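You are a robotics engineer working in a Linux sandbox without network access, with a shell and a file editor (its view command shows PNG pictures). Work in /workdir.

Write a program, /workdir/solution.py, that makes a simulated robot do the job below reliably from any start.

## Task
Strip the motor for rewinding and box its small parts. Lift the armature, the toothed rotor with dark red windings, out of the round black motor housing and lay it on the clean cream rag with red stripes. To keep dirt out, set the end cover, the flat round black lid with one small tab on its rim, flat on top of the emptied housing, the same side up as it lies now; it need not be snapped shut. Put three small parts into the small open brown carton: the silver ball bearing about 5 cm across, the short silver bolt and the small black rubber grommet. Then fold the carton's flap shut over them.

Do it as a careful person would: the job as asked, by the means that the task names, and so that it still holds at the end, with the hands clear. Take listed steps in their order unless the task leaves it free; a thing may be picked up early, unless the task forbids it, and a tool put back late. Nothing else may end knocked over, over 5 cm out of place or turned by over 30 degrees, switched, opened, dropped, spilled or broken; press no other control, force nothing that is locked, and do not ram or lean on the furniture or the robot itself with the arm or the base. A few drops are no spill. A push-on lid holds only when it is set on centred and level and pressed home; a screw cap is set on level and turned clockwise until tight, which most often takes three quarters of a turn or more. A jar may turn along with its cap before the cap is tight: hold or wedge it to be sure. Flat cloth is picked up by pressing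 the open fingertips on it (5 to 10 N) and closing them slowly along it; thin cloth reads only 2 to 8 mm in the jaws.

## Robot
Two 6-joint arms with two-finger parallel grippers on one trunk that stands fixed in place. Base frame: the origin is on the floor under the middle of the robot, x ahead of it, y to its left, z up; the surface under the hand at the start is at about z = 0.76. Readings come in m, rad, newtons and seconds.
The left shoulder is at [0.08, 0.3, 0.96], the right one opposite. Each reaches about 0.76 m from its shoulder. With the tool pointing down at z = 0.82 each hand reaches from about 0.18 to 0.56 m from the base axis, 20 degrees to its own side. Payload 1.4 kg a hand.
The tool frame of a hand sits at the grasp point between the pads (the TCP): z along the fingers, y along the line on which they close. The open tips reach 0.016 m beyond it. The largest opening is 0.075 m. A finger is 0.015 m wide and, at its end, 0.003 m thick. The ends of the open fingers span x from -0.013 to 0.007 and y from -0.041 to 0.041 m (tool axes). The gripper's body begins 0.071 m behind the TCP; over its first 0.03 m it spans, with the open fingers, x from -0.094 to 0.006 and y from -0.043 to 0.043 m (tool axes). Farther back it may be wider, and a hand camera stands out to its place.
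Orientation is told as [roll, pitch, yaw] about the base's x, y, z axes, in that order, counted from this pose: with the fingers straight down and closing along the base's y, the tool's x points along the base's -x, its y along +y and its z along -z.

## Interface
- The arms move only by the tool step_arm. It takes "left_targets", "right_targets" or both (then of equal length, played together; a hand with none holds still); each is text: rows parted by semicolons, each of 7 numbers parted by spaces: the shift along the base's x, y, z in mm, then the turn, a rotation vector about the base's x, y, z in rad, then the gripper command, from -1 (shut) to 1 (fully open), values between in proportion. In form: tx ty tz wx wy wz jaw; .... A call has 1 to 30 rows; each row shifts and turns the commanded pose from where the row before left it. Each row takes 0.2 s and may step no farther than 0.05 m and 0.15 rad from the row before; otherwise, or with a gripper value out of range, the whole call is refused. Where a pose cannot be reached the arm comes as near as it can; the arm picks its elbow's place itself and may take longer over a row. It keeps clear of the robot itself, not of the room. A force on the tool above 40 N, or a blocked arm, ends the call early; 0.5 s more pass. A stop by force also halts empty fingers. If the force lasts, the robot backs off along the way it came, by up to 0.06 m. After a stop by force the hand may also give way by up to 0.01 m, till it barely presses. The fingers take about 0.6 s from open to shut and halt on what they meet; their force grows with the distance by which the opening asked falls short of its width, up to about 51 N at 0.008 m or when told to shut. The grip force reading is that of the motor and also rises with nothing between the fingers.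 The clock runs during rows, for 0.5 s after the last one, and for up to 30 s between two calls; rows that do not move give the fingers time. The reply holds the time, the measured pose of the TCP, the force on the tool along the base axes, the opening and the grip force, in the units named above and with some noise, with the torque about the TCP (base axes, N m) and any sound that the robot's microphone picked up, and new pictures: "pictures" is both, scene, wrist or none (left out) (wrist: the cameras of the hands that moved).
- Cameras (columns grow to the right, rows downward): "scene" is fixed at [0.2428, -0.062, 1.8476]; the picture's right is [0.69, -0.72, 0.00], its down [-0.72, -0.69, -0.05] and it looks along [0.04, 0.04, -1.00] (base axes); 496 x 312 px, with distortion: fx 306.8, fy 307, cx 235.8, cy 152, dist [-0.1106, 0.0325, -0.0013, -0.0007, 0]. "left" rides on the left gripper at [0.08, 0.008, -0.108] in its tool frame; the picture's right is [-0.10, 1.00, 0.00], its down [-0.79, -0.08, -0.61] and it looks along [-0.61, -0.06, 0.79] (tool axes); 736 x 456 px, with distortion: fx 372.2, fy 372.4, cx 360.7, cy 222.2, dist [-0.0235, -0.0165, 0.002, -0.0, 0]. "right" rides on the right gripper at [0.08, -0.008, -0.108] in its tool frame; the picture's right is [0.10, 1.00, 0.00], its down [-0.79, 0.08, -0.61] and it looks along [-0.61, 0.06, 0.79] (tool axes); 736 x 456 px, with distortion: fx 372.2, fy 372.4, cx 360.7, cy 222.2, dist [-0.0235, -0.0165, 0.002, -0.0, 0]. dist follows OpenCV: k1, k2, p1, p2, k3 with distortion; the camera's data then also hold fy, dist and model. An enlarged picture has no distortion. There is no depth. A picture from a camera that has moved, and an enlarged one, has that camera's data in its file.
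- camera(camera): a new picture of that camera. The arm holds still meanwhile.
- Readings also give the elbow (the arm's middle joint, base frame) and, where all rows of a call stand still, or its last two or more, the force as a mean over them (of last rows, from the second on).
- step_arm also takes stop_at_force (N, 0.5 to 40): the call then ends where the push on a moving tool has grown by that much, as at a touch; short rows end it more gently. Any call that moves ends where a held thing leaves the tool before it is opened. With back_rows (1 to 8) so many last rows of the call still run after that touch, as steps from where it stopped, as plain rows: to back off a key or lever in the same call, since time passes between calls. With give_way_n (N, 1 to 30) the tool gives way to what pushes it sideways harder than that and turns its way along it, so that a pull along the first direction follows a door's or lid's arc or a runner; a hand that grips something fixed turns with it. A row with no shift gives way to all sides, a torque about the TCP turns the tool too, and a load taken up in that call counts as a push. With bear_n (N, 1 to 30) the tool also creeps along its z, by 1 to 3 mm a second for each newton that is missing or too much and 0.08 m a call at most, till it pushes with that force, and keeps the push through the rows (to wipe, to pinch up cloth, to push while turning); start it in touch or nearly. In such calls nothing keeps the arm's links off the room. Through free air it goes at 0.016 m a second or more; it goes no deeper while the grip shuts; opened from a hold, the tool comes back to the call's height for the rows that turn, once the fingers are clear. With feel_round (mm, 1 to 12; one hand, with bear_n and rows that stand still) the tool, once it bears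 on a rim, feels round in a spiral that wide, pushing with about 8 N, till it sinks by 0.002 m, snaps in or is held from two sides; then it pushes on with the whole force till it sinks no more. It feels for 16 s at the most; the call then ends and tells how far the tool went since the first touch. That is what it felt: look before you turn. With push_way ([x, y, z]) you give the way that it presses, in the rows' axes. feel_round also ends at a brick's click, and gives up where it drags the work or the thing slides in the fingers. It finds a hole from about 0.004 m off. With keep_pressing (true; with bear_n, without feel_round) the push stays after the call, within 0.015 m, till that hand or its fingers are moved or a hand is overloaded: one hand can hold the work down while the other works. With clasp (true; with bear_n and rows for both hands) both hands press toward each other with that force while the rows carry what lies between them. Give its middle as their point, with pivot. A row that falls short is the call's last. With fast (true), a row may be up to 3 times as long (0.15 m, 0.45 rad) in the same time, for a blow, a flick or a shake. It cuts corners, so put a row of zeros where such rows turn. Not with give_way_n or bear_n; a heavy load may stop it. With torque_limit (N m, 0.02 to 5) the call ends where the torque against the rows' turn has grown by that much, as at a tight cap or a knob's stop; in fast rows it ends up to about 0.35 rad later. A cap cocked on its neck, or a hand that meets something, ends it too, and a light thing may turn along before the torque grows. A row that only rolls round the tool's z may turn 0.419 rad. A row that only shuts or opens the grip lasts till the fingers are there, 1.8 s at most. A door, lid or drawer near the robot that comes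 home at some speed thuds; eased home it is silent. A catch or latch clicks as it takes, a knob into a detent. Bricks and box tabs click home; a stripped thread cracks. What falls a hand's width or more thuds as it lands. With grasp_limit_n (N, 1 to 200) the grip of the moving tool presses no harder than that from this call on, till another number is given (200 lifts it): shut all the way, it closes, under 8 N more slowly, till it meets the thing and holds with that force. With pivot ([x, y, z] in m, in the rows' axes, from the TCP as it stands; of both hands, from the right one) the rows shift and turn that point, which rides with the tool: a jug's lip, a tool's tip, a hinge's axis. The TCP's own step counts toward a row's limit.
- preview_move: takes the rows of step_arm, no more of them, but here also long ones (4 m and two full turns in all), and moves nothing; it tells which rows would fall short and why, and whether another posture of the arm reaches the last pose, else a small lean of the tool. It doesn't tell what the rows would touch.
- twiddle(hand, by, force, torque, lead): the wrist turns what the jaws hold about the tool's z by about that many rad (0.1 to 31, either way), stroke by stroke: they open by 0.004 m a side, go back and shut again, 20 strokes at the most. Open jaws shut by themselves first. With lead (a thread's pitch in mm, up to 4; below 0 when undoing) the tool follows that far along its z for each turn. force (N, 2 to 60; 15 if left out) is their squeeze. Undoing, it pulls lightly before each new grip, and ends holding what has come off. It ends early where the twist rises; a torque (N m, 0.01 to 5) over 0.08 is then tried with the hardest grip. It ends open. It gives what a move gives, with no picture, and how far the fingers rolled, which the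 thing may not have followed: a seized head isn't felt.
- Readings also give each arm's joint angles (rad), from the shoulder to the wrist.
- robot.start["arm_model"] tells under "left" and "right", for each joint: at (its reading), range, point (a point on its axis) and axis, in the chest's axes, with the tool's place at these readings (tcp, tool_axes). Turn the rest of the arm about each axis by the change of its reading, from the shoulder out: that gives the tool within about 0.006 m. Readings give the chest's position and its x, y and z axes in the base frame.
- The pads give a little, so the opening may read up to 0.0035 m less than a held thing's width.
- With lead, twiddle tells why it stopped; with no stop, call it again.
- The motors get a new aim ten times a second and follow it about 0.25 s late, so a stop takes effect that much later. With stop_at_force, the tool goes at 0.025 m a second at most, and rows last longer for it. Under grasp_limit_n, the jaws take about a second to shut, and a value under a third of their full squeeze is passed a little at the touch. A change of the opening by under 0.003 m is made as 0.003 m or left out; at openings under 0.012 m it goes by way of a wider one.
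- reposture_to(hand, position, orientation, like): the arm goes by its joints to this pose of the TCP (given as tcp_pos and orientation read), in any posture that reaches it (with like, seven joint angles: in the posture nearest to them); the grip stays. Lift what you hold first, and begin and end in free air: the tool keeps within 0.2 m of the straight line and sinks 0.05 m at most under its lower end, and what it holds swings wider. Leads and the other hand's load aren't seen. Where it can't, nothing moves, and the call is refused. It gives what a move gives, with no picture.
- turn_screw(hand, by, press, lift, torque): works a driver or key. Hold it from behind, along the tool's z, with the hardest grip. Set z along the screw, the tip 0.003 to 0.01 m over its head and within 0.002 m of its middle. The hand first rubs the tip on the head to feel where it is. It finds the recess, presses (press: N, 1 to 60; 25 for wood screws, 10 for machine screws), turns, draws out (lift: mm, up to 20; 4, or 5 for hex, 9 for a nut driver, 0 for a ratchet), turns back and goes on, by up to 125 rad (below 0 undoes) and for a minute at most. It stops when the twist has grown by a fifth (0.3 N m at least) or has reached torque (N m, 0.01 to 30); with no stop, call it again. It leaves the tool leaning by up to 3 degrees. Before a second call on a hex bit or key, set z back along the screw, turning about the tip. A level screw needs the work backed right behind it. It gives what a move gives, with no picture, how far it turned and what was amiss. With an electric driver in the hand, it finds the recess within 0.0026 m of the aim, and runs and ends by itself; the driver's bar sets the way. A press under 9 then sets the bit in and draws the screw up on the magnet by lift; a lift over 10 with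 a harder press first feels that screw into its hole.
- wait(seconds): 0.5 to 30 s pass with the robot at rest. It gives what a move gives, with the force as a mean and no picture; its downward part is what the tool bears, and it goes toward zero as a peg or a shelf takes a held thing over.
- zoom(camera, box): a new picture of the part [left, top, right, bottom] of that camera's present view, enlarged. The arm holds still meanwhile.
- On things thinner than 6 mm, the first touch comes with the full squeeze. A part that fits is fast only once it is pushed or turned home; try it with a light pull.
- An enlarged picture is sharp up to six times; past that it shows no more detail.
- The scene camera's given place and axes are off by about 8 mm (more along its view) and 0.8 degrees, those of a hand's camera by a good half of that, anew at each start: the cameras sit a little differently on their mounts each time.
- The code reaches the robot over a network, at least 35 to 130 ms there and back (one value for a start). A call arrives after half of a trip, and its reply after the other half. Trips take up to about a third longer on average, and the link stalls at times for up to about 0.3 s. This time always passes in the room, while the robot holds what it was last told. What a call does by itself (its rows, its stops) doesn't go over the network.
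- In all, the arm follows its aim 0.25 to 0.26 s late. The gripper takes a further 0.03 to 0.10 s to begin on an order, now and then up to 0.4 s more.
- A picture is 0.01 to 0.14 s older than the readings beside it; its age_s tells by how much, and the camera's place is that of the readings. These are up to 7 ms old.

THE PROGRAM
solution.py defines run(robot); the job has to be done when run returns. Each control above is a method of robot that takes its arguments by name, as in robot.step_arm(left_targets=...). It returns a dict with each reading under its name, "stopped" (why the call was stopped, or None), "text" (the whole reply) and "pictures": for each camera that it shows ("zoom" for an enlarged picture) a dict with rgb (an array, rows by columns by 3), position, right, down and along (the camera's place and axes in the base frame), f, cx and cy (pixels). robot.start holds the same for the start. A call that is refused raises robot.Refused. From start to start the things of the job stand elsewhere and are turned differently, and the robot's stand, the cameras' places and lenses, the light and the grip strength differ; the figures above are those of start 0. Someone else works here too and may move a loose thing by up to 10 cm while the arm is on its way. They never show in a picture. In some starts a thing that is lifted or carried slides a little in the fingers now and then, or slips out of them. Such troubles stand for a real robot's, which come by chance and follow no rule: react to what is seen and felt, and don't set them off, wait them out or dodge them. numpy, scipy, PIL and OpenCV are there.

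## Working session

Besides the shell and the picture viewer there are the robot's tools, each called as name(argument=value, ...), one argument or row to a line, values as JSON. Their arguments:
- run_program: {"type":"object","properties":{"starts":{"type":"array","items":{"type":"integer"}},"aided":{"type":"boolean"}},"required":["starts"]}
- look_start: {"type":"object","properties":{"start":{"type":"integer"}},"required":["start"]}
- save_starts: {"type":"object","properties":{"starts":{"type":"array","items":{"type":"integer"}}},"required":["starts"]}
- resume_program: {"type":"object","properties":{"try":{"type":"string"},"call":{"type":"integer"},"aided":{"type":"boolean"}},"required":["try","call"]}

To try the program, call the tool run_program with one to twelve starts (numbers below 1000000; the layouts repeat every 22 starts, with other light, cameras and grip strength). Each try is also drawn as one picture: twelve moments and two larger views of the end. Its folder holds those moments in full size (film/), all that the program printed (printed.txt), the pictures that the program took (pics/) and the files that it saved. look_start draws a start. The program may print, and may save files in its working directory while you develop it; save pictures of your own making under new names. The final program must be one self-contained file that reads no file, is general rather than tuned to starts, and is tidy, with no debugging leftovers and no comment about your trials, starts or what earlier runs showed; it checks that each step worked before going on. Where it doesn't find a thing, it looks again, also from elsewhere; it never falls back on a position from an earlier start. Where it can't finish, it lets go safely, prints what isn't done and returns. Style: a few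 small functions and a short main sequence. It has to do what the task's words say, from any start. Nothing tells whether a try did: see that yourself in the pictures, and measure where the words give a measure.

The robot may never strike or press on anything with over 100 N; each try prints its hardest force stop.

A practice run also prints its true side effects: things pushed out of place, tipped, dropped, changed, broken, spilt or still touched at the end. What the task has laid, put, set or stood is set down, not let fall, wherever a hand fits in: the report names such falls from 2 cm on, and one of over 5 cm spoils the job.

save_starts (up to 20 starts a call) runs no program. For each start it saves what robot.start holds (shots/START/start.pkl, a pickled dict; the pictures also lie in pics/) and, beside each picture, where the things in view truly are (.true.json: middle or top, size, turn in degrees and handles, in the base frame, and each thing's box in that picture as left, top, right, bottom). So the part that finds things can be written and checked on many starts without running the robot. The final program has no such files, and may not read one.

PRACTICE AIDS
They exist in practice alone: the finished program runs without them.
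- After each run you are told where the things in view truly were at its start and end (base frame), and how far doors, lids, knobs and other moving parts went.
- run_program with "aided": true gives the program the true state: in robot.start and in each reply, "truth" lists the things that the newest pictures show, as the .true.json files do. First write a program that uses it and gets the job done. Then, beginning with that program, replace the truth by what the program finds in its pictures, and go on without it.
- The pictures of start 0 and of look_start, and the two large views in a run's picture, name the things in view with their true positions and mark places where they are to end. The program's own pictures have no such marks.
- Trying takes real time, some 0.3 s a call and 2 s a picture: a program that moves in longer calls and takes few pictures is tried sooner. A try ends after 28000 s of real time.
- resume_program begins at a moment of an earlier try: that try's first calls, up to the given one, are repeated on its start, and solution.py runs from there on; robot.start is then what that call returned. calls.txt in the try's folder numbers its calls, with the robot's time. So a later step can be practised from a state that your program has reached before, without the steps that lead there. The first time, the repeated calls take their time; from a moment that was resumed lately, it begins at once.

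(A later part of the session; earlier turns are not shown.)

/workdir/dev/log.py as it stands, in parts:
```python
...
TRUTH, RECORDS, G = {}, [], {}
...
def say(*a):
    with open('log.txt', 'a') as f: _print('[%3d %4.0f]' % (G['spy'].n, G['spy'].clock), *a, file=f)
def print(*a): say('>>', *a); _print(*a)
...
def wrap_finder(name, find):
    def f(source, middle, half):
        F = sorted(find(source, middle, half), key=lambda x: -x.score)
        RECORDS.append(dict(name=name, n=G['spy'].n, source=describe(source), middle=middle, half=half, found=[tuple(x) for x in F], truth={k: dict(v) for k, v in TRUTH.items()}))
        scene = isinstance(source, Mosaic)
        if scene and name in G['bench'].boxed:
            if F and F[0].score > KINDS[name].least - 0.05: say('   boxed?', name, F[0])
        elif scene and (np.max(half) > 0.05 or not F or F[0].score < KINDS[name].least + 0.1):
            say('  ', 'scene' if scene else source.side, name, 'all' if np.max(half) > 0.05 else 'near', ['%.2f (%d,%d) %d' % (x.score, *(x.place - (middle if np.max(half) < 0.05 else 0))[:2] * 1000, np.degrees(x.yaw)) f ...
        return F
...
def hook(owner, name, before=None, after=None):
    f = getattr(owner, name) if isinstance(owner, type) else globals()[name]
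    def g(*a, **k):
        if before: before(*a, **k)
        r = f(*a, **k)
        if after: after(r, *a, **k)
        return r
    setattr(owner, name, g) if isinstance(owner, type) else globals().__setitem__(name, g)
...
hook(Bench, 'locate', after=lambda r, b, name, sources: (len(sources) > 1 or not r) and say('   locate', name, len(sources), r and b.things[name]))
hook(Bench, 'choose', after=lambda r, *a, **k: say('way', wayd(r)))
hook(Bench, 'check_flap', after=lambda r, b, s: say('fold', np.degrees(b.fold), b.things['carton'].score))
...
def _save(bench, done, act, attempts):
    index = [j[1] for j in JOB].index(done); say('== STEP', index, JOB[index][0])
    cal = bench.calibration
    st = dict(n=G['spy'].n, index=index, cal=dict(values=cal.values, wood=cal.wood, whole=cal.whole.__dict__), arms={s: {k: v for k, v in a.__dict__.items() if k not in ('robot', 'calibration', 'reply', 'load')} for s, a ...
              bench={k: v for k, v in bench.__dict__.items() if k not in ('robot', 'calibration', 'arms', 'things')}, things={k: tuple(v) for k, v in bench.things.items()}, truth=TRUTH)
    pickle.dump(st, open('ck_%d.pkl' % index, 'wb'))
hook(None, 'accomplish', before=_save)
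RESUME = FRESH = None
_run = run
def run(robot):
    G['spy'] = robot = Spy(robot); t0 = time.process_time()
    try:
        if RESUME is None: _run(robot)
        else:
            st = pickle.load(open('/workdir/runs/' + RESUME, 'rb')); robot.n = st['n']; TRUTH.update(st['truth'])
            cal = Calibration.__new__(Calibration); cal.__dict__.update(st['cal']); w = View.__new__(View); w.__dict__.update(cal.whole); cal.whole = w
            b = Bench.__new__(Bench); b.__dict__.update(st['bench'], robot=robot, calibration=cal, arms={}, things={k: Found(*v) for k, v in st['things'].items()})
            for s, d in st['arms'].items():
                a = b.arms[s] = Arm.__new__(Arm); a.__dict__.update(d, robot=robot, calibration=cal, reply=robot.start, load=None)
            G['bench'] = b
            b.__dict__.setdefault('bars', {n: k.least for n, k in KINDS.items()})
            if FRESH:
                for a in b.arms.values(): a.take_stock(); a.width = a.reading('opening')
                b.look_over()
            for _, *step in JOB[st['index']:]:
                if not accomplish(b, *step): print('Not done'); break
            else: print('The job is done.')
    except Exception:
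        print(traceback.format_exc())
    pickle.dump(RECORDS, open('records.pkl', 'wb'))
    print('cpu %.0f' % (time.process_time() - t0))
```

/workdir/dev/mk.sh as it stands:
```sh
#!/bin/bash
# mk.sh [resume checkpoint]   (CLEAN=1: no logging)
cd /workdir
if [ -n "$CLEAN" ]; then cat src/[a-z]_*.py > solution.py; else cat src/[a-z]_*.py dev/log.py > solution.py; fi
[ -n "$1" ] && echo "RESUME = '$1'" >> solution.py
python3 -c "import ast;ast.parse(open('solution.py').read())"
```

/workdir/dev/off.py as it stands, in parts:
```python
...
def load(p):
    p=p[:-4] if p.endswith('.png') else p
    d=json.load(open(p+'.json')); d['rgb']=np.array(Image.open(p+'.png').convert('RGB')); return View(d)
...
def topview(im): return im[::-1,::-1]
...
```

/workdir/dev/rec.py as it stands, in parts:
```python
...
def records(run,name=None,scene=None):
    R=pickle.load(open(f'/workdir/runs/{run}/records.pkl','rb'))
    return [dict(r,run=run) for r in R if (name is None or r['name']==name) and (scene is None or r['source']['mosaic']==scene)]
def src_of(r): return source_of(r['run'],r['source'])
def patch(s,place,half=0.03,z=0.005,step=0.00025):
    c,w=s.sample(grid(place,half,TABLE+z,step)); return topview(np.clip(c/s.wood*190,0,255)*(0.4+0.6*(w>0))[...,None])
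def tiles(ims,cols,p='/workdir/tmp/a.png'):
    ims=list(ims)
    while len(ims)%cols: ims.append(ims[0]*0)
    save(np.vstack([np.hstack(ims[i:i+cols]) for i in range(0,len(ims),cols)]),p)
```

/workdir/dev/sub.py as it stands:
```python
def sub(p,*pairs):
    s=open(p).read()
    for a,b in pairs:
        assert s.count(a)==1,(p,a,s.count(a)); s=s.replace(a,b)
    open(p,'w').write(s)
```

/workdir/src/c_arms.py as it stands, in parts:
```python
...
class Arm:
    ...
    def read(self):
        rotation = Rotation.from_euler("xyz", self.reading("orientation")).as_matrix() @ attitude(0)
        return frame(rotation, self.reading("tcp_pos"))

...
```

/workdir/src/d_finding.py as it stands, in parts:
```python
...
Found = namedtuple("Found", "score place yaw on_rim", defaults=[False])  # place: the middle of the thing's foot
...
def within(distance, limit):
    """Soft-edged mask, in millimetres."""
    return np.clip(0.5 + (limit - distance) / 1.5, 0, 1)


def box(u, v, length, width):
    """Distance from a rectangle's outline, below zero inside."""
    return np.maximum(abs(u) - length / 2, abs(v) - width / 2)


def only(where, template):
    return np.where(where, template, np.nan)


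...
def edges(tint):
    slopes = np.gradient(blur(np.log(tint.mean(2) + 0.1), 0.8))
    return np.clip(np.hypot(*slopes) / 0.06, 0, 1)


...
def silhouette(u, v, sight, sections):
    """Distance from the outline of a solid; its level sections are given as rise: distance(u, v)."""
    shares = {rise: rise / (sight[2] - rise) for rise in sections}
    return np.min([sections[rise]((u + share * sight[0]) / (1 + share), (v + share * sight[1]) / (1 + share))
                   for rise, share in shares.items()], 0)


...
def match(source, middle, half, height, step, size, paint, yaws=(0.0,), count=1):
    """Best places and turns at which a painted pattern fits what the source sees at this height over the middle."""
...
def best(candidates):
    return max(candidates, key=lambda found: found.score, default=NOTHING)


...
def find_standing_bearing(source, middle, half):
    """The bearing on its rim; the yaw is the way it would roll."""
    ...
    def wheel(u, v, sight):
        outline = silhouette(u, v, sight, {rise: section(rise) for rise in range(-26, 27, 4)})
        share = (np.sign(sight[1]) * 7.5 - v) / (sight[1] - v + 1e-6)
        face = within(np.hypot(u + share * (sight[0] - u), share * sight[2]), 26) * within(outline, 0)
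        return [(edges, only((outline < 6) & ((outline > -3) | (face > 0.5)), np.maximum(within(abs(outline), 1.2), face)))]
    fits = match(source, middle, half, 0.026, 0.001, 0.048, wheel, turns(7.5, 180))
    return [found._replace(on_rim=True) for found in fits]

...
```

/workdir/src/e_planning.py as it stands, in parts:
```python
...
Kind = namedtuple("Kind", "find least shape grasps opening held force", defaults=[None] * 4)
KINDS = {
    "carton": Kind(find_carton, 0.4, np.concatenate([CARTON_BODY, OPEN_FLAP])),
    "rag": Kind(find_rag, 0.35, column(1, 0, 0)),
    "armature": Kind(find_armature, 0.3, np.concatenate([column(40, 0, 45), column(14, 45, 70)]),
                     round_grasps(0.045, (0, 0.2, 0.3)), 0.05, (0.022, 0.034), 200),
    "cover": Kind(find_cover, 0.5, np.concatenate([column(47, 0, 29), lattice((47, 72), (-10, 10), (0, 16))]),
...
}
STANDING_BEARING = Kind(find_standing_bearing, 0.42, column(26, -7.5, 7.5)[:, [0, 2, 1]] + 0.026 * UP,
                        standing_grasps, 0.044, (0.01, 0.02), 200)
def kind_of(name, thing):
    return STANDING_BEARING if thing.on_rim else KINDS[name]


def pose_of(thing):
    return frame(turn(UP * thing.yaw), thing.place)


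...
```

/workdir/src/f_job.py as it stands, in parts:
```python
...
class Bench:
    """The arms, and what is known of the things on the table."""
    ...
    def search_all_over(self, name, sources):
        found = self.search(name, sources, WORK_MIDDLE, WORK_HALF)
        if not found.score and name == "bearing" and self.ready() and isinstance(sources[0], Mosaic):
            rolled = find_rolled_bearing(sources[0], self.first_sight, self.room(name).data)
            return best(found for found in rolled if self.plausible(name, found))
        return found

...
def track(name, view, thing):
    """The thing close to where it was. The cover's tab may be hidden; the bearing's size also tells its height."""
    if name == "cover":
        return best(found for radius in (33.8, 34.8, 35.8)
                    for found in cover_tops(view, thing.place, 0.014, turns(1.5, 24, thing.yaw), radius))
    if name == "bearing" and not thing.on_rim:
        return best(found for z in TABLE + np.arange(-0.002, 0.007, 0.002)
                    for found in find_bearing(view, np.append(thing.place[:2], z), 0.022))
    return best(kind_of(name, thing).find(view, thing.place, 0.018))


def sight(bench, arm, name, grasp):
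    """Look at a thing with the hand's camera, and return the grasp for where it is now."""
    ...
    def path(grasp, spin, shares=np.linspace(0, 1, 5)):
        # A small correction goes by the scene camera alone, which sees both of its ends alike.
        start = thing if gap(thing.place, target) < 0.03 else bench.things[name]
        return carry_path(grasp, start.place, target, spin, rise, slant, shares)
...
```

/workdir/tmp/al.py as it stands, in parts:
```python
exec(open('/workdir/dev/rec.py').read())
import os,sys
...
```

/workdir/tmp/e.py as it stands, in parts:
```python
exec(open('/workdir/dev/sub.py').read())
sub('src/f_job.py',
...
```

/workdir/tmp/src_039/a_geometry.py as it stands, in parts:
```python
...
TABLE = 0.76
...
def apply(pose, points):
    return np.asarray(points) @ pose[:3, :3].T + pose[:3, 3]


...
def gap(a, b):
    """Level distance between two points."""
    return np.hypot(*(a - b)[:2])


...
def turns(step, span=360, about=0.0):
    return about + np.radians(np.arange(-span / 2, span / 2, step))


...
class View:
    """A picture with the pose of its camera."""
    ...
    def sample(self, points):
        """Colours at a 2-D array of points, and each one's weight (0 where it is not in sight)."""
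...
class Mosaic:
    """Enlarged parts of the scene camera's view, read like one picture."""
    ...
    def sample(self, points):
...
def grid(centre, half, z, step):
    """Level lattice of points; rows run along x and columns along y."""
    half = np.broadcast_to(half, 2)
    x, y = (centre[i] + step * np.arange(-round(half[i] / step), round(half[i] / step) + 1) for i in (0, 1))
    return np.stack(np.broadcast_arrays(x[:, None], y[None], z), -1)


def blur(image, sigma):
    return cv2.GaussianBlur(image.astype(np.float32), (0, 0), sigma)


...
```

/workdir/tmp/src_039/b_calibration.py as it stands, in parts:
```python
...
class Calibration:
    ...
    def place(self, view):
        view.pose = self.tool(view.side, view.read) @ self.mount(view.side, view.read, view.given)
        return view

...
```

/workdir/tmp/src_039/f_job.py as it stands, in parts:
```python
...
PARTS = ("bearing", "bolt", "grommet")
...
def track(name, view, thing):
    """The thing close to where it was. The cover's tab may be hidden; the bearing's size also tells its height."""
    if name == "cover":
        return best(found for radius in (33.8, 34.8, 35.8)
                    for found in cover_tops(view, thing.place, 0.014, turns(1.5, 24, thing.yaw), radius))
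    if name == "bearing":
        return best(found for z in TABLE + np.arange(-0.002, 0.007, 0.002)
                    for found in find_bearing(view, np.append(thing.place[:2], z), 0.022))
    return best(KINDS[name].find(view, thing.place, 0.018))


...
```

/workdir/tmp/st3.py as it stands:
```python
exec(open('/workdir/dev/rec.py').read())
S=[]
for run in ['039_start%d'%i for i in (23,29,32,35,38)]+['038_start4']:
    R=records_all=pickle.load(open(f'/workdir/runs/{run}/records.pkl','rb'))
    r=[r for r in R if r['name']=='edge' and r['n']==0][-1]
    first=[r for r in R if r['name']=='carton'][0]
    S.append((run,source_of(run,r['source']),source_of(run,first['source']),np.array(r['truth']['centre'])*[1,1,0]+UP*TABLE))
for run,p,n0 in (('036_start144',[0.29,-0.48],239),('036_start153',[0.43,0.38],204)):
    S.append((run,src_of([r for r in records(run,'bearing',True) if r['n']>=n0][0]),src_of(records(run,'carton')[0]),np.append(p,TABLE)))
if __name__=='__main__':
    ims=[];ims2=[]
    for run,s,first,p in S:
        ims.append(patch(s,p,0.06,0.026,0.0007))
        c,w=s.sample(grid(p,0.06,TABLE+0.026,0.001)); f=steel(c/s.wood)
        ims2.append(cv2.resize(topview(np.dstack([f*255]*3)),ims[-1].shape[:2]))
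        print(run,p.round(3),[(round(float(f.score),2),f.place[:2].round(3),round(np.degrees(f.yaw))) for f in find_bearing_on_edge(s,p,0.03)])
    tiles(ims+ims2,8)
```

```bash
cd /workdir && python3 - <<'E'
exec(open('dev/sub.py').read())
sub('dev/log.py',
("""        if scene and name in G['bench'].boxed:
            if F and F[0].score > KINDS[name].least - 0.05: say('   boxed?', name, F[0])
        elif scene and (np.max(half) > 0.05 or not F or F[0].score < KINDS[name].least + 0.1):
""","""        if scene and (name in G['bench'].boxed or name in ('bolt', 'grommet') and np.max(half) > 0.05): pass
        elif scene and (np.max(half) > 0.05 or not F or F[0].score < KINDS[name].least + 0.1):
"""),
("hook(Bench, 'choose',","""hook(Bench, 'search_all_over', after=lambda r, b, name, sources: r.score and name in PARTS and say('   all', name, len(sources), 'BOXED' * (name in b.boxed), '%.2f (%d,%d) %d' % (r.score, *r.place[:2] * 1000, np.degrees(r.yaw)), 'RIM' * r.on_rim))
hook(Bench, 'choose',"""),
("not in ('robot', 'calibration', 'arms', 'things')","not in ('robot', 'calibration', 'arms', 'things', 'first_sight')"),
("""            b.__dict__.setdefault('bars', {n: k.least for n, k in KINDS.items()})
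""","""            b.__dict__.setdefault('strictness', dict.fromkeys(KINDS, 1.0))
            b.first_sight = first_mosaic('/workdir/runs/' + RESUME.split('/')[0])
"""),
("RESUME = FRESH = None","""def first_mosaic(run):
    import glob
    from PIL import Image
    d = pickle.load(open(run + '/records.pkl', 'rb'))[0]['source']; vs = []
    ims = {int(im.sum()): im for im in (np.array(Image.open(f).convert('RGB')) for f in sorted(glob.glob(run + '/pics/*_zoom.png'))[:40])}
    for x in d['views']:
        v = View.__new__(View); v.rgb, v.pose, v.lens, v.dist, v.free = ims[x['sum']], x['pose'], x['lens'], x['dist'], cv2.imdecode(x['free'], 0); vs.append(v)
    return Mosaic(vs, d['wood'])
RESUME = FRESH = None"""))
E
cat > tmp/st7.py <<'E'
exec(open('/workdir/tmp/st3.py').read().split("if __name__")[0])
import os,time
def bench_of(run,ck=3):
    st=pickle.load(open(f'/workdir/runs/{run}/ck_{ck}.pkl','rb'))
    b=Bench.__new__(Bench); b.__dict__.update(st['bench'],things={k:Found(*v) for k,v in st['things'].items()},strictness=dict.fromkeys(KINDS,1.0))
    return b
fmt=lambda r:'%.2f (%d,%d) %d'%(r.score,*r.place[:2]*1000,np.degrees(r.yaw))+' RIM'*r.on_rim
if __name__=='__main__':
  if sys.argv[1]=='0':
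    for run,s,first,p in S:
        b=bench_of(run); b.first_sight=first; t=time.time()
        print(run,p.round(3),fmt(b.search_all_over('bearing',[s])),'%.1fs'%(time.time()-t),flush=True)
    for r in records('038_start4','edge'):
        if r['n']: print('hand',r['n'],fmt(Found(*r['guess'])),fmt(best(find_standing_bearing(src_of(r),r['guess'][1],0.018))))
  for d in sorted(glob.glob('/workdir/runs/03[136]_start*'))[int(sys.argv[1])::2]:
    run=os.path.basename(d)
    if not os.path.exists(d+'/ck_4.pkl'): continue
    b=bench_of(run,4); R=records(run,'rag',True); b.first_sight=src_of(R[0]); b.strictness=dict.fromkeys(KINDS,0.8); out=[]
    for r in R[-2:]:
        s=src_of(r); t=time.time()
        for name in PARTS:
            f=b.search_all_over(name,[s]); u,v,_=apply(np.linalg.inv(pose_of(b.things['carton'])),f.place)
            if f.score and box(u,v,0.11,0.085)>0.005: out.append(name+' '+fmt(f))
    print(run,'%.1fs'%(time.time()-t),out,flush=True)
E
(timeout 570 python3 tmp/st7.py 0 > tmp/o0 2>&1 & timeout 570 python3 tmp/st7.py 1 > tmp/o1 2>&1; wait); cat tmp/o0 tmp/o1
```

```text
039_start23 [ 0.35 -0.36  0.76] 0.59 (339,-364) 7 RIM 1.8s
039_start29 [ 0.3  -0.28  0.76] 0.53 (287,-283) 45 RIM 1.5s
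039_start32 [ 0.43 -0.36  0.76] 0.66 (421,-362) -29 RIM 1.4s
039_start35 [ 0.38 -0.36  0.76] 0.58 (366,-371) -29 RIM 1.6s
039_start38 [ 0.3  -0.37  0.76] 0.67 (319,-360) 29 RIM 1.5s
038_start4 [0.42 0.34 0.76] 0.46 (420,339) 7 RIM 1.7s
036_start144 [ 0.29 -0.48  0.76] 0.49 (294,-480) 75 RIM 1.8s
036_start153 [0.43 0.38 0.76] 0.51 (428,375) 52 RIM 2.0s
hand 1 0.71 (415,338) 14 RIM 0.43 (415,337) 14 RIM
hand 2 0.71 (415,338) 14 RIM 0.44 (415,339) 14 RIM
hand 1 0.71 (415,338) 14 RIM 0.43 (430,350) -59 RIM
hand 2 0.71 (415,338) 14 RIM 0.42 (427,353) -52 RIM
031_start110 5.6s ['grommet 0.51 (556,68) 0', 'grommet 0.51 (556,68) 0']
031_start112 5.3s ['grommet 0.58 (609,55) 0', 'bearing 0.45 (313,-109) 0 RIM', 'grommet 0.58 (609,55) 0']
031_start114 4.3s ['bolt 0.46 (506,78) -82']
031_start116 5.5s ['bolt 0.45 (682,116) 14', 'bolt 0.45 (682,115) 14']
031_start118 5.7s []
031_start120 5.7s ['bolt 0.45 (691,126) -157', 'grommet 0.56 (612,76) 0', 'bearing 0.46 (268,134) -90 RIM', 'bolt 0.46 (568,333) 37', 'grommet 0.56 (612,76) 0']
033_start124 6.0s ['bolt 0.44 (610,59) -22', 'grommet 0.56 (555,26) 0', 'bearing 0.49 (294,-324) 0 RIM', 'bolt 0.44 (609,59) -14', 'grommet 0.56 (555,26) 0']
033_start126 5.7s ['bolt 0.47 (643,156) -157', 'grommet 0.50 (520,19) 0', 'bolt 0.47 (643,156) -157', 'grommet 0.50 (520,19) 0']
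033_start128 4.9s ['grommet 0.55 (618,52) 0', 'grommet 0.55 (618,52) 0']
033_start130 5.8s ['grommet 0.53 (569,63) 0', 'grommet 0.53 (569,63) 0']
033_start134 6.2s ['grommet 0.50 (559,-17) 0', 'bolt 0.46 (456,66) -82', 'grommet 0.50 (559,-17) 0']
036_start142 5.5s ['grommet 0.51 (612,77) 0', 'grommet 0.51 (612,77) 0']
036_start146 6.1s ['bolt 0.48 (633,75) -157', 'grommet 0.58 (554,25) 0', 'bearing 0.44 (308,-279) -7 RIM', 'bolt 0.48 (633,76) -157', 'grommet 0.58 (554,25) 0']
036_start148 5.0s ['bolt 0.46 (642,158) 22', 'grommet 0.52 (564,104) 0', 'bearing 0.51 (262,-60) -7 RIM', 'bolt 0.46 (642,158) -157', 'grommet 0.52 (564,104) 0']
036_start152 5.2s ['bolt 0.47 (649,112) -157', 'grommet 0.50 (567,63) 0', 'bolt 0.48 (649,112) -157', 'grommet 0.50 (567,63) 0']
031_start111 5.2s ['bolt 0.47 (689,76) 14', 'bolt 0.46 (689,76) 14']
031_start113 4.5s ['bolt 0.49 (636,78) -157', 'grommet 0.57 (556,27) 0', 'bolt 0.48 (636,78) -157', 'grommet 0.57 (556,27) 0']
031_start115 6.4s ['bolt 0.47 (571,345) 37', 'grommet 0.54 (622,89) 0', 'bearing 0.51 (271,246) -82 RIM', 'grommet 0.54 (622,89) 0']
031_start119 5.1s ['grommet 0.50 (603,89) 0', 'grommet 0.50 (603,89) 0']
031_start121 6.2s ['grommet 0.50 (507,5) 0']
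033_start123 5.7s ['bolt 0.45 (641,120) -157', 'grommet 0.55 (561,70) 0', 'bearing 0.35 (340,231) -75 RIM', 'bolt 0.45 (641,120) -157', 'grommet 0.55 (561,70) 0']
033_start125 5.8s ['grommet 0.51 (555,76) 0', 'grommet 0.51 (555,76) 0']
033_start127 6.4s ['bolt 0.45 (295,-60) -142', 'grommet 0.54 (561,88) 0', 'bolt 0.45 (641,140) -157', 'grommet 0.54 (514,9) 0']
033_start129 6.3s ['bolt 0.46 (643,121) -165', 'grommet 0.53 (564,71) 0', 'bolt 0.45 (643,121) -157', 'grommet 0.53 (564,71) 0']
033_start131 6.1s ['bolt 0.46 (649,85) -157', 'grommet 0.51 (520,-45) 0', 'bolt 0.47 (649,86) -157', 'grommet 0.51 (520,-45) 0']
033_start139 5.7s ['bolt 0.48 (639,112) -157', 'grommet 0.52 (507,-12) 0', 'bolt 0.47 (639,112) -157', 'grommet 0.51 (507,-12) 0']
036_start143 6.3s ['grommet 0.53 (557,82) 0', 'bearing 0.38 (235,-97) 0 RIM', 'grommet 0.53 (557,82) 0']
036_start145 5.9s ['grommet 0.53 (561,70) 0', 'grommet 0.53 (561,70) 0']
036_start147 5.8s ['bolt 0.48 (634,127) -157', 'grommet 0.51 (555,76) 0', 'bolt 0.48 (634,127) -157', 'grommet 0.51 (504,0) 0']
036_start149 5.5s ['bolt 0.45 (641,140) -157', 'grommet 0.53 (563,87) 0', 'bearing 0.44 (282,-84) 0 RIM', 'bolt 0.44 (641,140) -157', 'grommet 0.53 (563,87) 0']
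036_start151 5.2s ['bolt 0.50 (641,121) 22', 'grommet 0.56 (561,73) 0', 'bearing 0.42 (218,-64) -90 RIM', 'bolt 0.51 (640,121) 22', 'grommet 0.56 (561,73) 0']
```

```bash
cd /workdir && cat > tmp/st8.py <<'E'
exec(open('/workdir/tmp/st3.py').read().split("if __name__")[0])
DEC=[('031_start112',(313,-109)),('031_start120',(268,134)),('033_start124',(294,-324)),('036_start146',(308,-279)),('036_start148',(262,-60)),('031_start115',(271,246)),('036_start149',(282,-84)),('036_start151',(218,-64))]
N=[(src_of(records(run,'rag',True)[-1]),np.array([*np.array(p)/1000,TABLE])) for run,p in DEC]
H=[(src_of(r),r['guess'][1]) for r in records('038_start4','edge') if r['n']]
if __name__=='__main__':
    tiles([patch(s,p,0.06,0.026,0.0005) for s,p in N+H],4)
E
python3 tmp/st8.py
```

```text
(no output)
```

View /workdir/tmp/a.png

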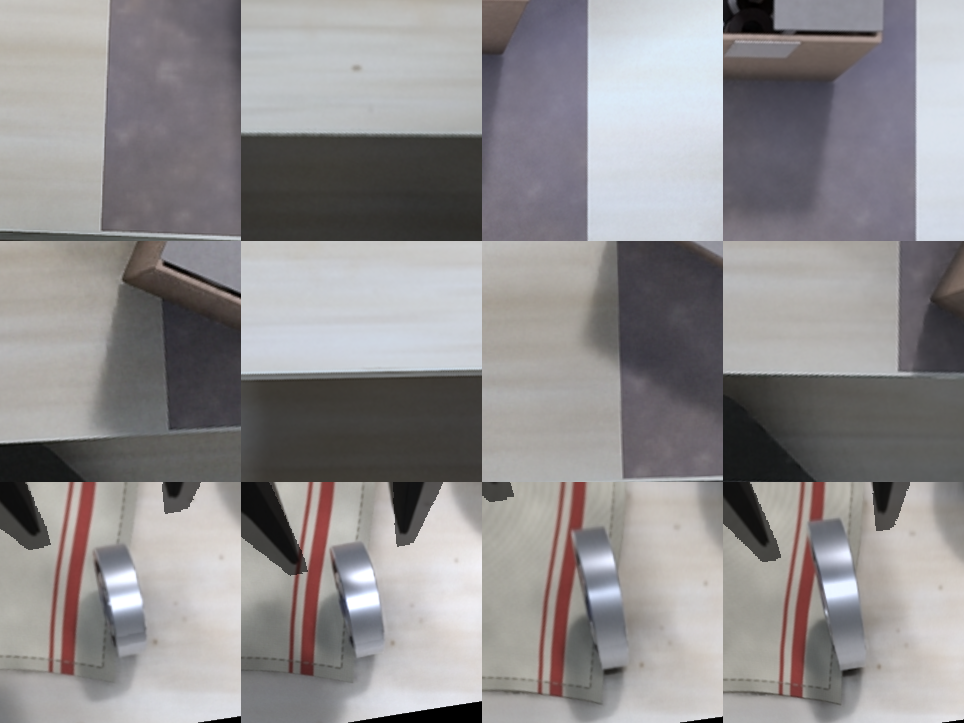

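```bash
cd /workdir && cat > tmp/st9.py <<'E'
exec(open('/workdir/tmp/st8.py').read().split("if __name__=='__main__':\n    tiles")[0])
def section(rise):
    return lambda u, v: box(u, v, 2 * np.sqrt(26.1 ** 2 - rise ** 2), 15)
def parts(u,v,sight):
    o = silhouette(u, v, sight, {rise: section(rise) for rise in range(-26, 27, 4)})
    share = (np.sign(sight[1]) * 7.5 - v) / (sight[1] - v + 1e-6)
    r=np.hypot(u + share * (sight[0] - u), share * sight[2])
    return o,r,within(r,26)*within(o,0)
def D(m):
    def T(u,v,sight):
        o,r,face=parts(u,v,sight)
        return [(edges, only((o<m)&((o>-3)|(face>0.5)), np.maximum(within(abs(o),1.2),face)))]
    return T
def FULL(m,feat):
    def T(u,v,sight):
        o,r,face=parts(u,v,sight)
        return [(feat, only((o<m), within(o,0)))]
    return T
def MIX(m,*feats):
    def T(u,v,sight):
        o,r,face=parts(u,v,sight)
        return [(edges, only((o<m)&((o>-3)|(face>0.5)), np.maximum(within(abs(o),1.2),face)))]+[(f, only(o<7, within(o,0)*(1-face))) for f in feats]
    return T
def shine(tint):
    return np.clip(blur(edges(tint),1.5),0,1)
def GR(m):
    def T(u,v,sight):
        o,r,face=parts(u,v,sight)
        return [(edges, only((o<m), np.maximum(np.maximum(within(abs(o),1.2),face),0.5*within(o,0))))]
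    return T
def GRS(m):
    def T(u,v,sight):
        o,r,face=parts(u,v,sight)
        e=(edges, only((o<m), np.maximum(np.maximum(within(abs(o),1.2),face),0.5*within(o,0))))
        return [e,e,(steel, only(o<7, within(o,0)*(1-face)))]
    return T
TT={'D6':D(6),'D14':D(14),'fullE':FULL(10,edges),'mix':MIX(10,steel),'gr6':GR(6),'gr12':GR(12),'grs':GRS(10)}
TRUE=[(339,-364),(287,-283),(421,-362),(366,-371),(319,-360),(416,338),(294,-480),(428,375)]
for k in list(TT)[int(sys.argv[1])::2]:
    T=TT[k]; f=lambda s,p,h:best(match(s,p,h,0.026,0.001,0.056,T,turns(7.5,180)))
    g=lambda r,p:'%.2f/%d'%(r.score,1000*gap(r.place,p))
    P=[np.array([*np.array(p)/1000,TABLE]) for p in TRUE]
    print(k,'\n  true',[g(f(s[1],p,0.025),p) for s,p in zip(S,P)],'\n  hand',[g(f(s,p,0.02),p) for s,p in H],'\n  decoy',['%.2f'%f(s,p,0.03).score for s,p in N],flush=True)
E
(timeout 570 python3 tmp/st9.py 0 > tmp/o0 2>&1 & timeout 570 python3 tmp/st9.py 1 > tmp/o1 2>&1; wait); cat tmp/o0 tmp/o1
```

```text
D6 
  true ['0.59/0', '0.55/1', '0.67/1', '0.59/0', '0.68/1', '0.47/4', '0.48/1', '0.52/1'] 
  hand ['0.43/1', '0.44/1', '0.43/18', '0.41/19'] 
  decoy ['0.48', '0.34', '0.46', '0.45', '0.52', '0.48', '0.46', '0.41']
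fullE 
  true ['0.62/2', '0.48/5', '0.64/2', '0.57/1', '0.60/3', '0.49/16', '0.54/1', '0.55/7'] 
  hand ['0.43/13', '0.42/15', '0.47/12', '0.44/12'] 
  decoy ['0.29', '0.37', '0.25', '0.32', '0.35', '0.44', '0.43', '0.00']
gr6 
  true ['0.57/1', '0.52/1', '0.65/1', '0.55/2', '0.64/1', '0.44/4', '0.49/1', '0.45/1'] 
  hand ['0.41/1', '0.45/1', '0.40/19', '0.39/18'] 
  decoy ['0.42', '0.35', '0.40', '0.39', '0.44', '0.00', '0.45', '0.00']
grs 
  true ['0.45/0', '0.49/1', '0.57/1', '0.57/1', '0.58/1', '0.53/1', '0.58/1', '0.46/0'] 
  hand ['0.57/1', '0.56/0', '0.47/2', '0.48/12'] 
  decoy ['0.29', '0.00', '0.25', '0.23', '0.28', '0.26', '0.27', '0.28']
D14 
  true ['0.67/0', '0.55/1', '0.75/1', '0.67/5', '0.67/1', '0.45/17', '0.53/1', '0.48/2'] 
  hand ['0.40/1', '0.40/1', '0.46/20', '0.45/21'] 
  decoy ['0.44', '0.37', '0.44', '0.41', '0.36', '0.47', '0.45', '0.39']
mix 
  true ['0.35/0', '0.46/1', '0.50/1', '0.54/5', '0.55/1', '0.60/1', '0.58/1', '0.50/1'] 
  hand ['0.61/1', '0.60/0', '0.55/2', '0.56/1'] 
  decoy ['0.28', '0.20', '0.23', '0.00', '0.28', '0.26', '0.22', '0.25']
gr12 
  true ['0.67/0', '0.57/1', '0.74/1', '0.66/1', '0.65/1', '0.47/17', '0.57/1', '0.50/7'] 
  hand ['0.45/1', '0.45/1', '0.44/13', '0.42/21'] 
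  decoy ['0.38', '0.37', '0.36', '0.34', '0.33', '0.00', '0.48', '0.00']
```

```bash
cd /workdir && python3 - <<'E'
s=open('tmp/st9.py').read()
s=s.replace("return [e,e,(steel","return [e,(steel").replace("TT={'D6':D(6),'D14':D(14),'fullE':FULL(10,edges),'mix':MIX(10,steel),'gr6':GR(6),'gr12':GR(12),'grs':GRS(10)}","TT={'g10':GRS(10),'g14':GRS(14),'m14':MIX(14,steel)}")
open('tmp/st9b.py','w').write(s)
E
(timeout 570 python3 tmp/st9b.py 0 > tmp/o0 2>&1 & timeout 570 python3 tmp/st9b.py 1 > tmp/o1 2>&1; wait); cat tmp/o0 tmp/o1
```

```text
g10 
  true ['0.35/0', '0.46/1', '0.50/1', '0.53/1', '0.54/1', '0.59/1', '0.60/1', '0.48/1'] 
  hand ['0.62/1', '0.62/0', '0.55/2', '0.55/1'] 
  decoy ['0.25', '0.00', '0.19', '0.00', '0.00', '0.00', '0.25', '0.27']
m14 
  true ['0.37/0', '0.45/1', '0.52/1', '0.55/5', '0.55/1', '0.58/0', '0.58/1', '0.49/1'] 
  hand ['0.60/1', '0.59/0', '0.55/2', '0.56/1'] 
  decoy ['0.27', '0.20', '0.22', '0.00', '0.27', '0.26', '0.22', '0.25']
g14 
  true ['0.38/0', '0.46/1', '0.52/1', '0.55/1', '0.55/1', '0.58/0', '0.60/1', '0.48/1'] 
  hand ['0.61/1', '0.61/0', '0.56/2', '0.57/1'] 
  decoy ['0.24', '0.00', '0.18', '0.00', '0.00', '0.21', '0.25', '0.27']
```

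```bash
cd /workdir && python3 - <<'E'
exec(open('dev/sub.py').read())
sub('src/d_finding.py',
('''        face = within(np.hypot(u + share * (sight[0] - u), share * sight[2]), 26) * within(outline, 0)
        return [(edges, only((outline < 6) & ((outline > -3) | (face > 0.5)), np.maximum(within(abs(outline), 1.2), face)))]
    fits = match(source, middle, half, 0.026, 0.001, 0.048, wheel, turns(7.5, 180))
''','''        face, body = within(np.hypot(u + share * (sight[0] - u), share * sight[2]), 26), within(outline, 0)
        return [(edges, only(outline < 14, np.maximum(within(abs(outline), 1.2), body * (1 + face) / 2))),
                (steel, only(outline < 7, body * (1 - face)))]
    fits = match(source, middle, half, 0.026, 0.001, 0.056, wheel, turns(7.5, 180))
'''))
sub('src/e_planning.py',('Kind(find_standing_bearing, 0.42,','Kind(find_standing_bearing, 0.35,'))
E
(timeout 570 python3 tmp/st7.py 0 > tmp/o0 2>&1 & timeout 570 python3 tmp/st7.py 1 > tmp/o1 2>&1; wait); head -12 tmp/o0; cat tmp/o0 tmp/o1 | tail -n +13 | grep -o "^03[0-9]_start[0-9]*\|bearing [^']*" | grep -B1 bearing; for s in 23 29 32 35 38; do tail -4 runs/039_start$s/calls.txt | cut -c1-100; grep -n "TRUE" runs/039_start$s/log.txt | cut -c1-200; done
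```

```text
039_start23 [ 0.35 -0.36  0.76] 0.38 (339,-364) 7 RIM 2.8s
039_start29 [ 0.3  -0.28  0.76] 0.46 (287,-283) 45 RIM 2.4s
039_start32 [ 0.43 -0.36  0.76] 0.51 (421,-362) -29 RIM 2.2s
039_start35 [ 0.38 -0.36  0.76] 0.55 (367,-371) -22 RIM 2.4s
039_start38 [ 0.3  -0.37  0.76] 0.55 (320,-361) 29 RIM 2.2s
038_start4 [0.42 0.34 0.76] 0.58 (416,337) 14 RIM 2.5s
036_start144 [ 0.29 -0.48  0.76] 0.60 (294,-481) 75 RIM 2.8s
036_start153 [0.43 0.38 0.76] 0.48 (428,375) 52 RIM 2.9s
hand 1 0.71 (415,338) 14 RIM 0.61 (415,337) 7 RIM
hand 2 0.71 (415,338) 14 RIM 0.61 (415,339) 14 RIM
hand 1 0.71 (415,338) 14 RIM 0.56 (414,336) 7 RIM
hand 2 0.71 (415,338) 14 RIM 0.57 (414,339) 14 RIM
031_start110
bearing 0.29 (446,68) 82 RIM
--
031_start118
bearing 0.30 (465,66) 82 RIM
031_start120
bearing 0.29 (494,71) 82 RIM
--
031_start111
bearing 0.29 (499,30) 82 RIM
--
031_start115
bearing 0.30 (451,-80) 0 RIM
--
033_start125
bearing 0.36 (443,70) -90 RIM
033_start127
bearing 0.36 (457,78) -90 RIM
--
033_start131
bearing 0.33 (460,23) 82 RIM
033_start139
bearing 0.30 (451,57) 82 RIM
--
036_start149
bearing 0.30 (451,77) -90 RIM
125 173.2 s zoom
126 173.3 s zoom
127 173.4 s zoom
128 173.6 s zoom
20:[113  172] TRUE {'name': 'old bearing', 'centre': [0.349, -0.361, 0.784], 'size': [0.052, 0.052, 0.015], 'yaw': 9.0, 'tilt': 90, 'foot_top_z': [0.75, 0.818]}
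127 174.9 s zoom
128 175.0 s zoom
129 175.1 s zoom
130 175.2 s zoom
23:[113  173] TRUE {'name': 'old bearing', 'centre': [0.305, -0.281, 0.784], 'size': [0.052, 0.052, 0.015], 'yaw': -131.0, 'tilt': 90, 'foot_top_z': [0.75, 0.818]}
161 222.2 s step_arm
162 224.0 s step_arm
163 225.1 s step_arm
164 228.5 s step_arm
33:[133  197] TRUE {'name': 'old bearing', 'centre': [0.43, -0.364, 0.784], 'size': [0.052, 0.052, 0.015], 'yaw': 150.0, 'tilt': 90, 'foot_top_z': [0.75, 0.818]}
147 186.6 s step_arm
148 188.4 s step_arm
149 189.6 s step_arm
150 192.5 s step_arm
23:[117  162] TRUE {'name': 'old bearing', 'centre': [0.382, -0.365, 0.784], 'size': [0.052, 0.052, 0.015], 'yaw': 154.0, 'tilt': 90, 'foot_top_z': [0.75, 0.818]}
165 233.5 s step_arm
166 235.3 s step_arm
167 236.5 s step_arm
168 241.3 s step_arm
29:[138  203] TRUE {'name': 'old bearing', 'centre': [0.299, -0.373, 0.784], 'size': [0.052, 0.052, 0.015], 'yaw': -154.0, 'tilt': 90, 'foot_top_z': [0.75, 0.818]}
```

```bash
cd /workdir && grep -n "on_rim\|on_edge" src/*.py dev/log.py | cut -c1-140 && dev/mk.sh 039_start23/ck_3.pkl && echo "FRESH = True" >> solution.py && tail -3 solution.py
```

```text
src/d_finding.py:4:Found = namedtuple("Found", "score place yaw on_rim", defaults=[False])  # place: the middle of the thing's foot
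src/d_finding.py:197:    return [found._replace(on_rim=True) for found in fits]
src/e_planning.py:63:    return STANDING_BEARING if thing.on_rim else KINDS[name]
src/f_job.py:179:    if name == "bearing" and not thing.on_rim:
dev/log.py:70:hook(Bench, 'search_all_over', after=lambda r, b, name, sources: r.score and name in PARTS and say('   all', name, len(sources
    print('cpu %.0f' % (time.process_time() - t0))
RESUME = '039_start23/ck_3.pkl'
FRESH = True
```

resume_program(
  try="039_start23",
  call=113,
)

```text
start 23: the program ran to its end; ended at 540 s after 275 calls; force stops 0; side effects: none; picture: runs/040_start23/film.png
truly, at the start (base frame, m): motor armature middle [0.48, 0.18, 0.797], turned -90.0 degrees; clean cream rag middle [0.423, 0.388, 0.761], its own corners [[0.316, 0.485, 0.761], [0.325, 0.288, 0.761], [0.523, 0.295, 0.762], [0.515, 0.492, 0.761]], 100% lying open; motor end cover middle [0.521, 0.0, 0.774], turned -90.0 degrees; motor housing middle [0.48, 0.174, 0.783], turned -90.0 degrees; old bearing middle [0.321, 0.185, 0.767], turned -121.0 degrees; small open carton middle [0.324, -0.103, 0.817], turned 101.0 degrees; rubber grommet middle [0.395, 0.009, 0.771], turned -77.0 degrees; short bolt middle [0.394, 0.071, 0.764], turned 155.0 degrees; carton flap middle [0.258, -0.116, 0.881], turned to 11.7 degrees (shut 180.0, open 0.0); compressor shaft middle [0.654, 0.297, 0.904], turned to -0.0 degrees (shut 0.0, open 360.0); air-con compressor middle [0.672, 0.295, 0.833], turned -90.0 degrees; small pry bar middle [0.725, 0.241, 0.767], turned 4.0 degrees; small spanner middle [0.76, 0.188, 0.765], turned -30.0 degrees; grey screwdriver middle [0.698, 0.011, 0.776], turned -13.0 degrees; small hex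 key middle [0.765, 0.165, 0.766], turned -92.0 degrees; extension bar middle [0.698, 0.051, 0.768], turned -22.0 degrees
truly, at the end (base frame, m): motor armature middle [0.48, 0.18, 0.797], turned -90.0 degrees; clean cream rag middle [0.423, 0.388, 0.761], its own corners [[0.316, 0.485, 0.761], [0.325, 0.288, 0.761], [0.523, 0.295, 0.762], [0.515, 0.492, 0.761]], 100% lying open; motor end cover middle [0.521, 0.0, 0.774], turned -90.0 degrees; motor housing middle [0.48, 0.174, 0.783], turned -90.0 degrees; small open carton middle [0.322, -0.101, 0.817], turned 100.0 degrees; carton flap middle [0.305, -0.104, 0.876], turned to 180.0 degrees (shut 180.0, open 0.0); vice jaw middle [0.43, -0.768, 0.83], slid to -0.0 (shut 0.0, open 0.08); vice screw bar middle [0.43, -0.843, 0.806], turned to -0.0 degrees (shut 0.0, open 200.0)
truly, parts that move: carton flap turns from 180 (shut) to 0 (open) degrees: 11.7 at the start, 11.7 to 180 on the way, 180 at the end; compressor shaft turns from 0 (shut) to 360 (open) degrees: -0 at the start, -0 to -0 on the way, -0 at the end; vice jaw slides from 0 (shut) to 80 (open) mm: -0 at the start, -0 to -0 on the way, -0 at the end; vice screw bar turns from 0 (shut) to 200 (open) degrees: -0 at the start, -0 to -0 on the way, -0 at the end; compressor pulley seat turns from 0 (shut) to 360 (open) degrees: 0 at the start, 0 to 0 on the way, 0 at the end
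Setback: the bearing is not where it was.
Setback: the bearing is not in sight.
The job is done.
cpu 88
```

```bash
cd /workdir && cut -c1-190 runs/040_start23/log.txt | head -50
```

```text
[ 82    0]    scene bearing near ['0.03 (18,18) 0', '0.03 (-11,0) 0']
[ 82    0]    scene bearing all ['0.48 (508,-2) 0', '0.31 (625,294) 0']
[ 82    0]    all bearing 1  0.38 (339,-364) 7 RIM
[ 82    0] == STEP 3 put the bearing, the bolt and the grommet into the carton
[ 83    0] way right cost 0.00 slope 0.00 detail None joints [-0.18  0.42  2.04  0.67  0.   -0.31]
[ 83    0] PICK bearing
[ 86  186]    right bearing 0.00 [-339  365] -7
[ 86  186] >> Setback: the bearing is not where it was.
[104  193]    scene bearing near ['0.25 (3,-5) 0']
[104  193]    scene bearing all ['0.48 (508,-2) 0', '0.28 (625,294) 0']
[104  193]    locate bearing 1 False
[105  193] way right cost 0.08 slope 0.20 detail None joints [ 0.83  1.04  1.04  0.99 -0.19  1.21]
[105  193] PICK bolt
[108  211]    right bolt 0.76 [ 3 -1] 0
[111  215]    right bolt 0.80 [0 0] 0
[116  221] touch miss [-1.4  0.6  0.8] [ 0.1 -0.3 -0.1] steps 1 [-2.   1.7  1.3] [-3.7, -4.4, 2.8] [-1.0, -0.5, 3.6]
[117  222] jaws 0 -> 0.0091 57.4 miss [-1.7 -0.6  0.4] [-0.3 -0.1  0.2]
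[120  226] way right cost 0.72 slope 0.20 detail None joints [ 0.67  0.2   1.83  1.02  0.18 -1.08]
[122  233]    right carton 0.58 [ 1 -1] 0
[122  233]    right carton 0.58 [ 1 -1] 0
[131  246] jaws 0.0151 -> 0.0152 0.1 miss [-1.1 -0.3 -3.9] [0.1 0.3 0.2]
[156  263]    scene bearing near ['0.25 (3,-5) 0']
[156  263]    scene bearing all ['0.48 (508,-2) 0', '0.27 (625,294) 0']
[156  263]    locate bearing 1 False
[157  263] way right cost 0.00 slope 0.00 detail None joints [0.69 0.99 1.14 1.01 0.   0.69]
[157  263] PICK grommet
[160  284]    right grommet 0.83 [0 0] 0
[163  287]    right grommet 0.85 [0 0] 0
[168  294] jaws 0 -> 0.0221 17.4 miss [ 0.5  0.9 -1.4] [-0.1 -0.1 -0. ]
[171  298] way right cost 0.72 slope 0.30 detail None joints [ 0.66  0.09  1.92  0.86 -0.14  0.47]
[173  302]    right carton 0.60 [-1 -1] 0
[173  302]    right carton 0.60 [-1 -1] 0
[183  316] jaws 0.0279 -> 0.0278 0.1 miss [-1.5 -0.5 -0.4] [-0.   0.1  0.2]
[207  330]    scene bearing near ['0.25 (3,-5) 0']
[207  330]    scene bearing all ['0.49 (508,-2) 0', '0.28 (625,294) 0']
[207  330]    locate bearing 1 False
[226  381]    locate bearing 9 False
[245  421]    locate bearing 18 False
[245  421] >> Setback: the bearing is not in sight.
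[260  421]    scene bearing near ['0.25 (3,-5) 0']
[260  421]    scene bearing all ['0.48 (508,-2) 0', '0.28 (245,-23) 0']
[260  421]    all bearing 1  0.37 (339,-364) 7 RIM
[261  421] way right cost 0.16 slope 0.40 detail None joints [-0.27  0.12  2.46  0.19  0.15 -0.37]
[261  421] PICK bearing
[264  444]    right bearing 0.46 [-1  0] 0
[267  448]    right bearing 0.48 [0 0] 0
[272  454] jaws 0 -> 0.0147 58.2 miss [0.4 0.5 0.9] [ 0.  -0.2  0.3]
[275  458] way right cost 0.70 slope 0.20 detail None joints [ 0.63  0.18  1.73  1.05 -0.09  0.45]
[277  462]    right carton 0.58 [-1  0] 0
[277  462]    right carton 0.58 [-1  0] 0
```

```bash
cd /workdir && cat > tmp/s10.py <<'E'
exec(open('/workdir/dev/rec.py').read())
ims=[]
for r in records('040_start23','t_bearing'):
    s=src_of(r); p=r['thing'][1]
    c,w=s.sample(grid(p,0.07,TABLE+0.026,0.001)); t=c/s.wood
    ims+= [patch(s,p,0.07,0.026,0.0005)]+[cv2.resize(topview(np.dstack([f(t)*255]*3)),(281,281)) for f in (edges,steel)]
    print([(round(f.score,2),((f.place-p)*1000).round(),round(np.degrees(f.yaw))) for h in (0.008,0.018,0.03) for f in find_standing_bearing(s,p,h)])
tiles(ims,3)
E
python3 tmp/s10.py
```

```text
[(0.46, array([-1., -1.,  0.]), 7), (0.51, array([-21.,  -2.,   0.]), 0)]
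[(0.46, array([-1., -0.,  0.]), 7), (0.46, array([-1., -0.,  0.]), 7), (0.49, array([-23.,  -3.,   0.]), 0)]
[(0.48, array([-0., -0.,  0.]), 7), (0.48, array([-0., -0.,  0.]), 7), (0.48, array([-0., -0.,  0.]), 7)]
```

View /workdir/tmp/a.png

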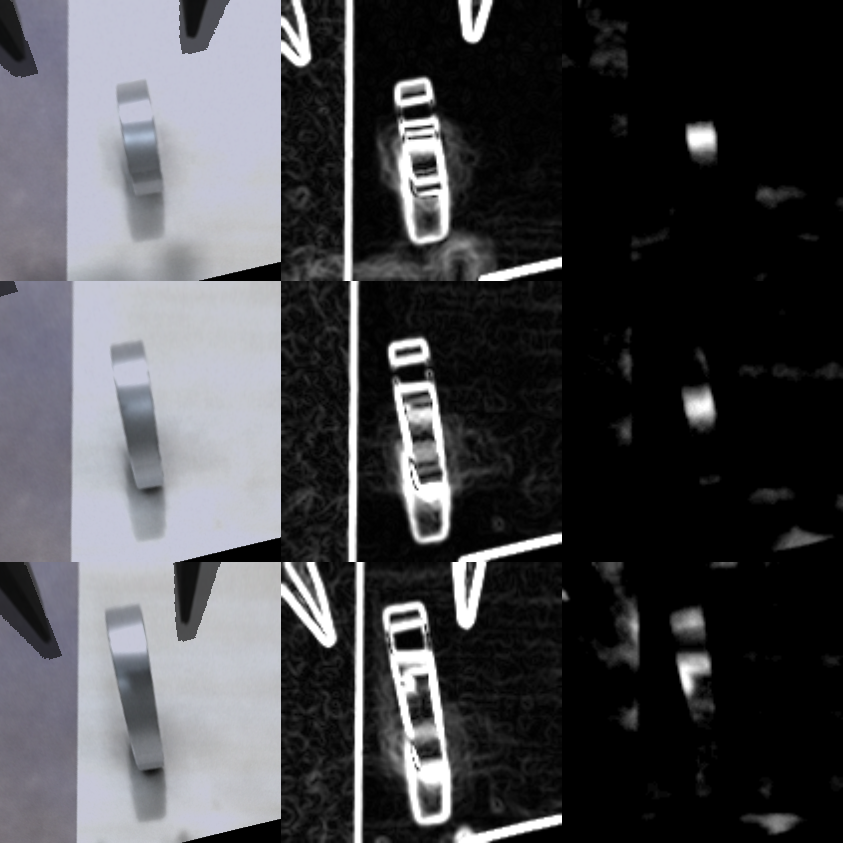

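```bash
cd /workdir && python3 - <<'E'
exec(open('dev/sub.py').read())
sub('src/f_job.py',
('''    if name == "bearing" and not thing.on_rim:
        return''','''    if thing.on_rim:
        return best(find_standing_bearing(view, thing.place, 0.008))
    if name == "bearing":
        return'''),
('''    return best(kind_of(name, thing).find(view, thing.place, 0.018))''','''    return best(KINDS[name].find(view, thing.place, 0.018))'''))
E
dev/mk.sh 039_start29/ck_3.pkl && echo "FRESH = True" >> solution.py
```

```text
(no output)
```

resume_program(
  try="039_start29",
  call=113,
)

```text
start 29: the program ran to its end; ended at 454 s after 235 calls; force stops 0; side effects: none; picture: runs/041_start29/film.png
truly, at the start (base frame, m): motor armature middle [0.43, 0.23, 0.797], turned -90.0 degrees; clean cream rag middle [0.373, 0.438, 0.761], its own corners [[0.266, 0.535, 0.761], [0.275, 0.338, 0.761], [0.473, 0.345, 0.762], [0.465, 0.542, 0.761]], 100% lying open; motor end cover middle [0.471, 0.05, 0.774], turned -90.0 degrees; motor housing middle [0.43, 0.224, 0.783], turned -90.0 degrees; old bearing middle [0.257, 0.299, 0.767], turned 37.0 degrees; small open carton middle [0.388, -0.13, 0.817], turned 155.0 degrees; rubber grommet middle [0.287, 0.112, 0.771], turned -16.0 degrees; carton flap middle [0.36, -0.191, 0.881], turned to 11.7 degrees (shut 180.0, open 0.0); compressor shaft middle [0.604, 0.347, 0.904], turned to -0.0 degrees (shut 0.0, open 360.0); compressor pulley seat middle [0.604, 0.347, 0.863], turned to 0.0 degrees (shut 0.0, open 360.0); air-con compressor middle [0.622, 0.345, 0.833], turned -90.0 degrees; small pry bar middle [0.675, 0.291, 0.767], turned 4.0 degrees; grey screwdriver middle [0.648, 0.061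, 0.776], turned -13.0 degrees; extension bar middle [0.648, 0.101, 0.768], turned -22.0 degrees; small spanner middle [0.71, 0.238, 0.765], turned -30.0 degrees; small hex key middle [0.715, 0.215, 0.766], turned -92.0 degrees
truly, at the end (base frame, m): motor armature middle [0.43, 0.23, 0.797], turned -90.0 degrees; clean cream rag middle [0.373, 0.438, 0.761], its own corners [[0.266, 0.535, 0.761], [0.275, 0.338, 0.761], [0.473, 0.345, 0.762], [0.465, 0.542, 0.761]], 100% lying open; motor end cover middle [0.471, 0.05, 0.774], turned -90.0 degrees; motor housing middle [0.43, 0.224, 0.783], turned -90.0 degrees; small open carton middle [0.388, -0.13, 0.817], turned 156.0 degrees; carton flap middle [0.381, -0.146, 0.876], turned to 180.0 degrees (shut 180.0, open 0.0); vice jaw middle [0.38, -0.718, 0.83], slid to -0.0 (shut 0.0, open 0.08); vice screw bar middle [0.38, -0.793, 0.806], turned to -0.0 degrees (shut 0.0, open 200.0)
truly, parts that move: carton flap turns from 180 (shut) to 0 (open) degrees: 11.7 at the start, 4 to 180 on the way, 180 at the end; compressor shaft turns from 0 (shut) to 360 (open) degrees: -0 at the start, -0 to -0 on the way, -0 at the end; compressor pulley seat turns from 0 (shut) to 360 (open) degrees: 0 at the start, 0 to 0 on the way, 0 at the end; vice jaw slides from 0 (shut) to 80 (open) mm: -0 at the start, -0 to -0 on the way, -0 at the end; vice screw bar turns from 0 (shut) to 200 (open) degrees: -0 at the start, -0 to -0 on the way, -0 at the end
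Setback: the bearing is not where it was.
The job is done.
cpu 69
```

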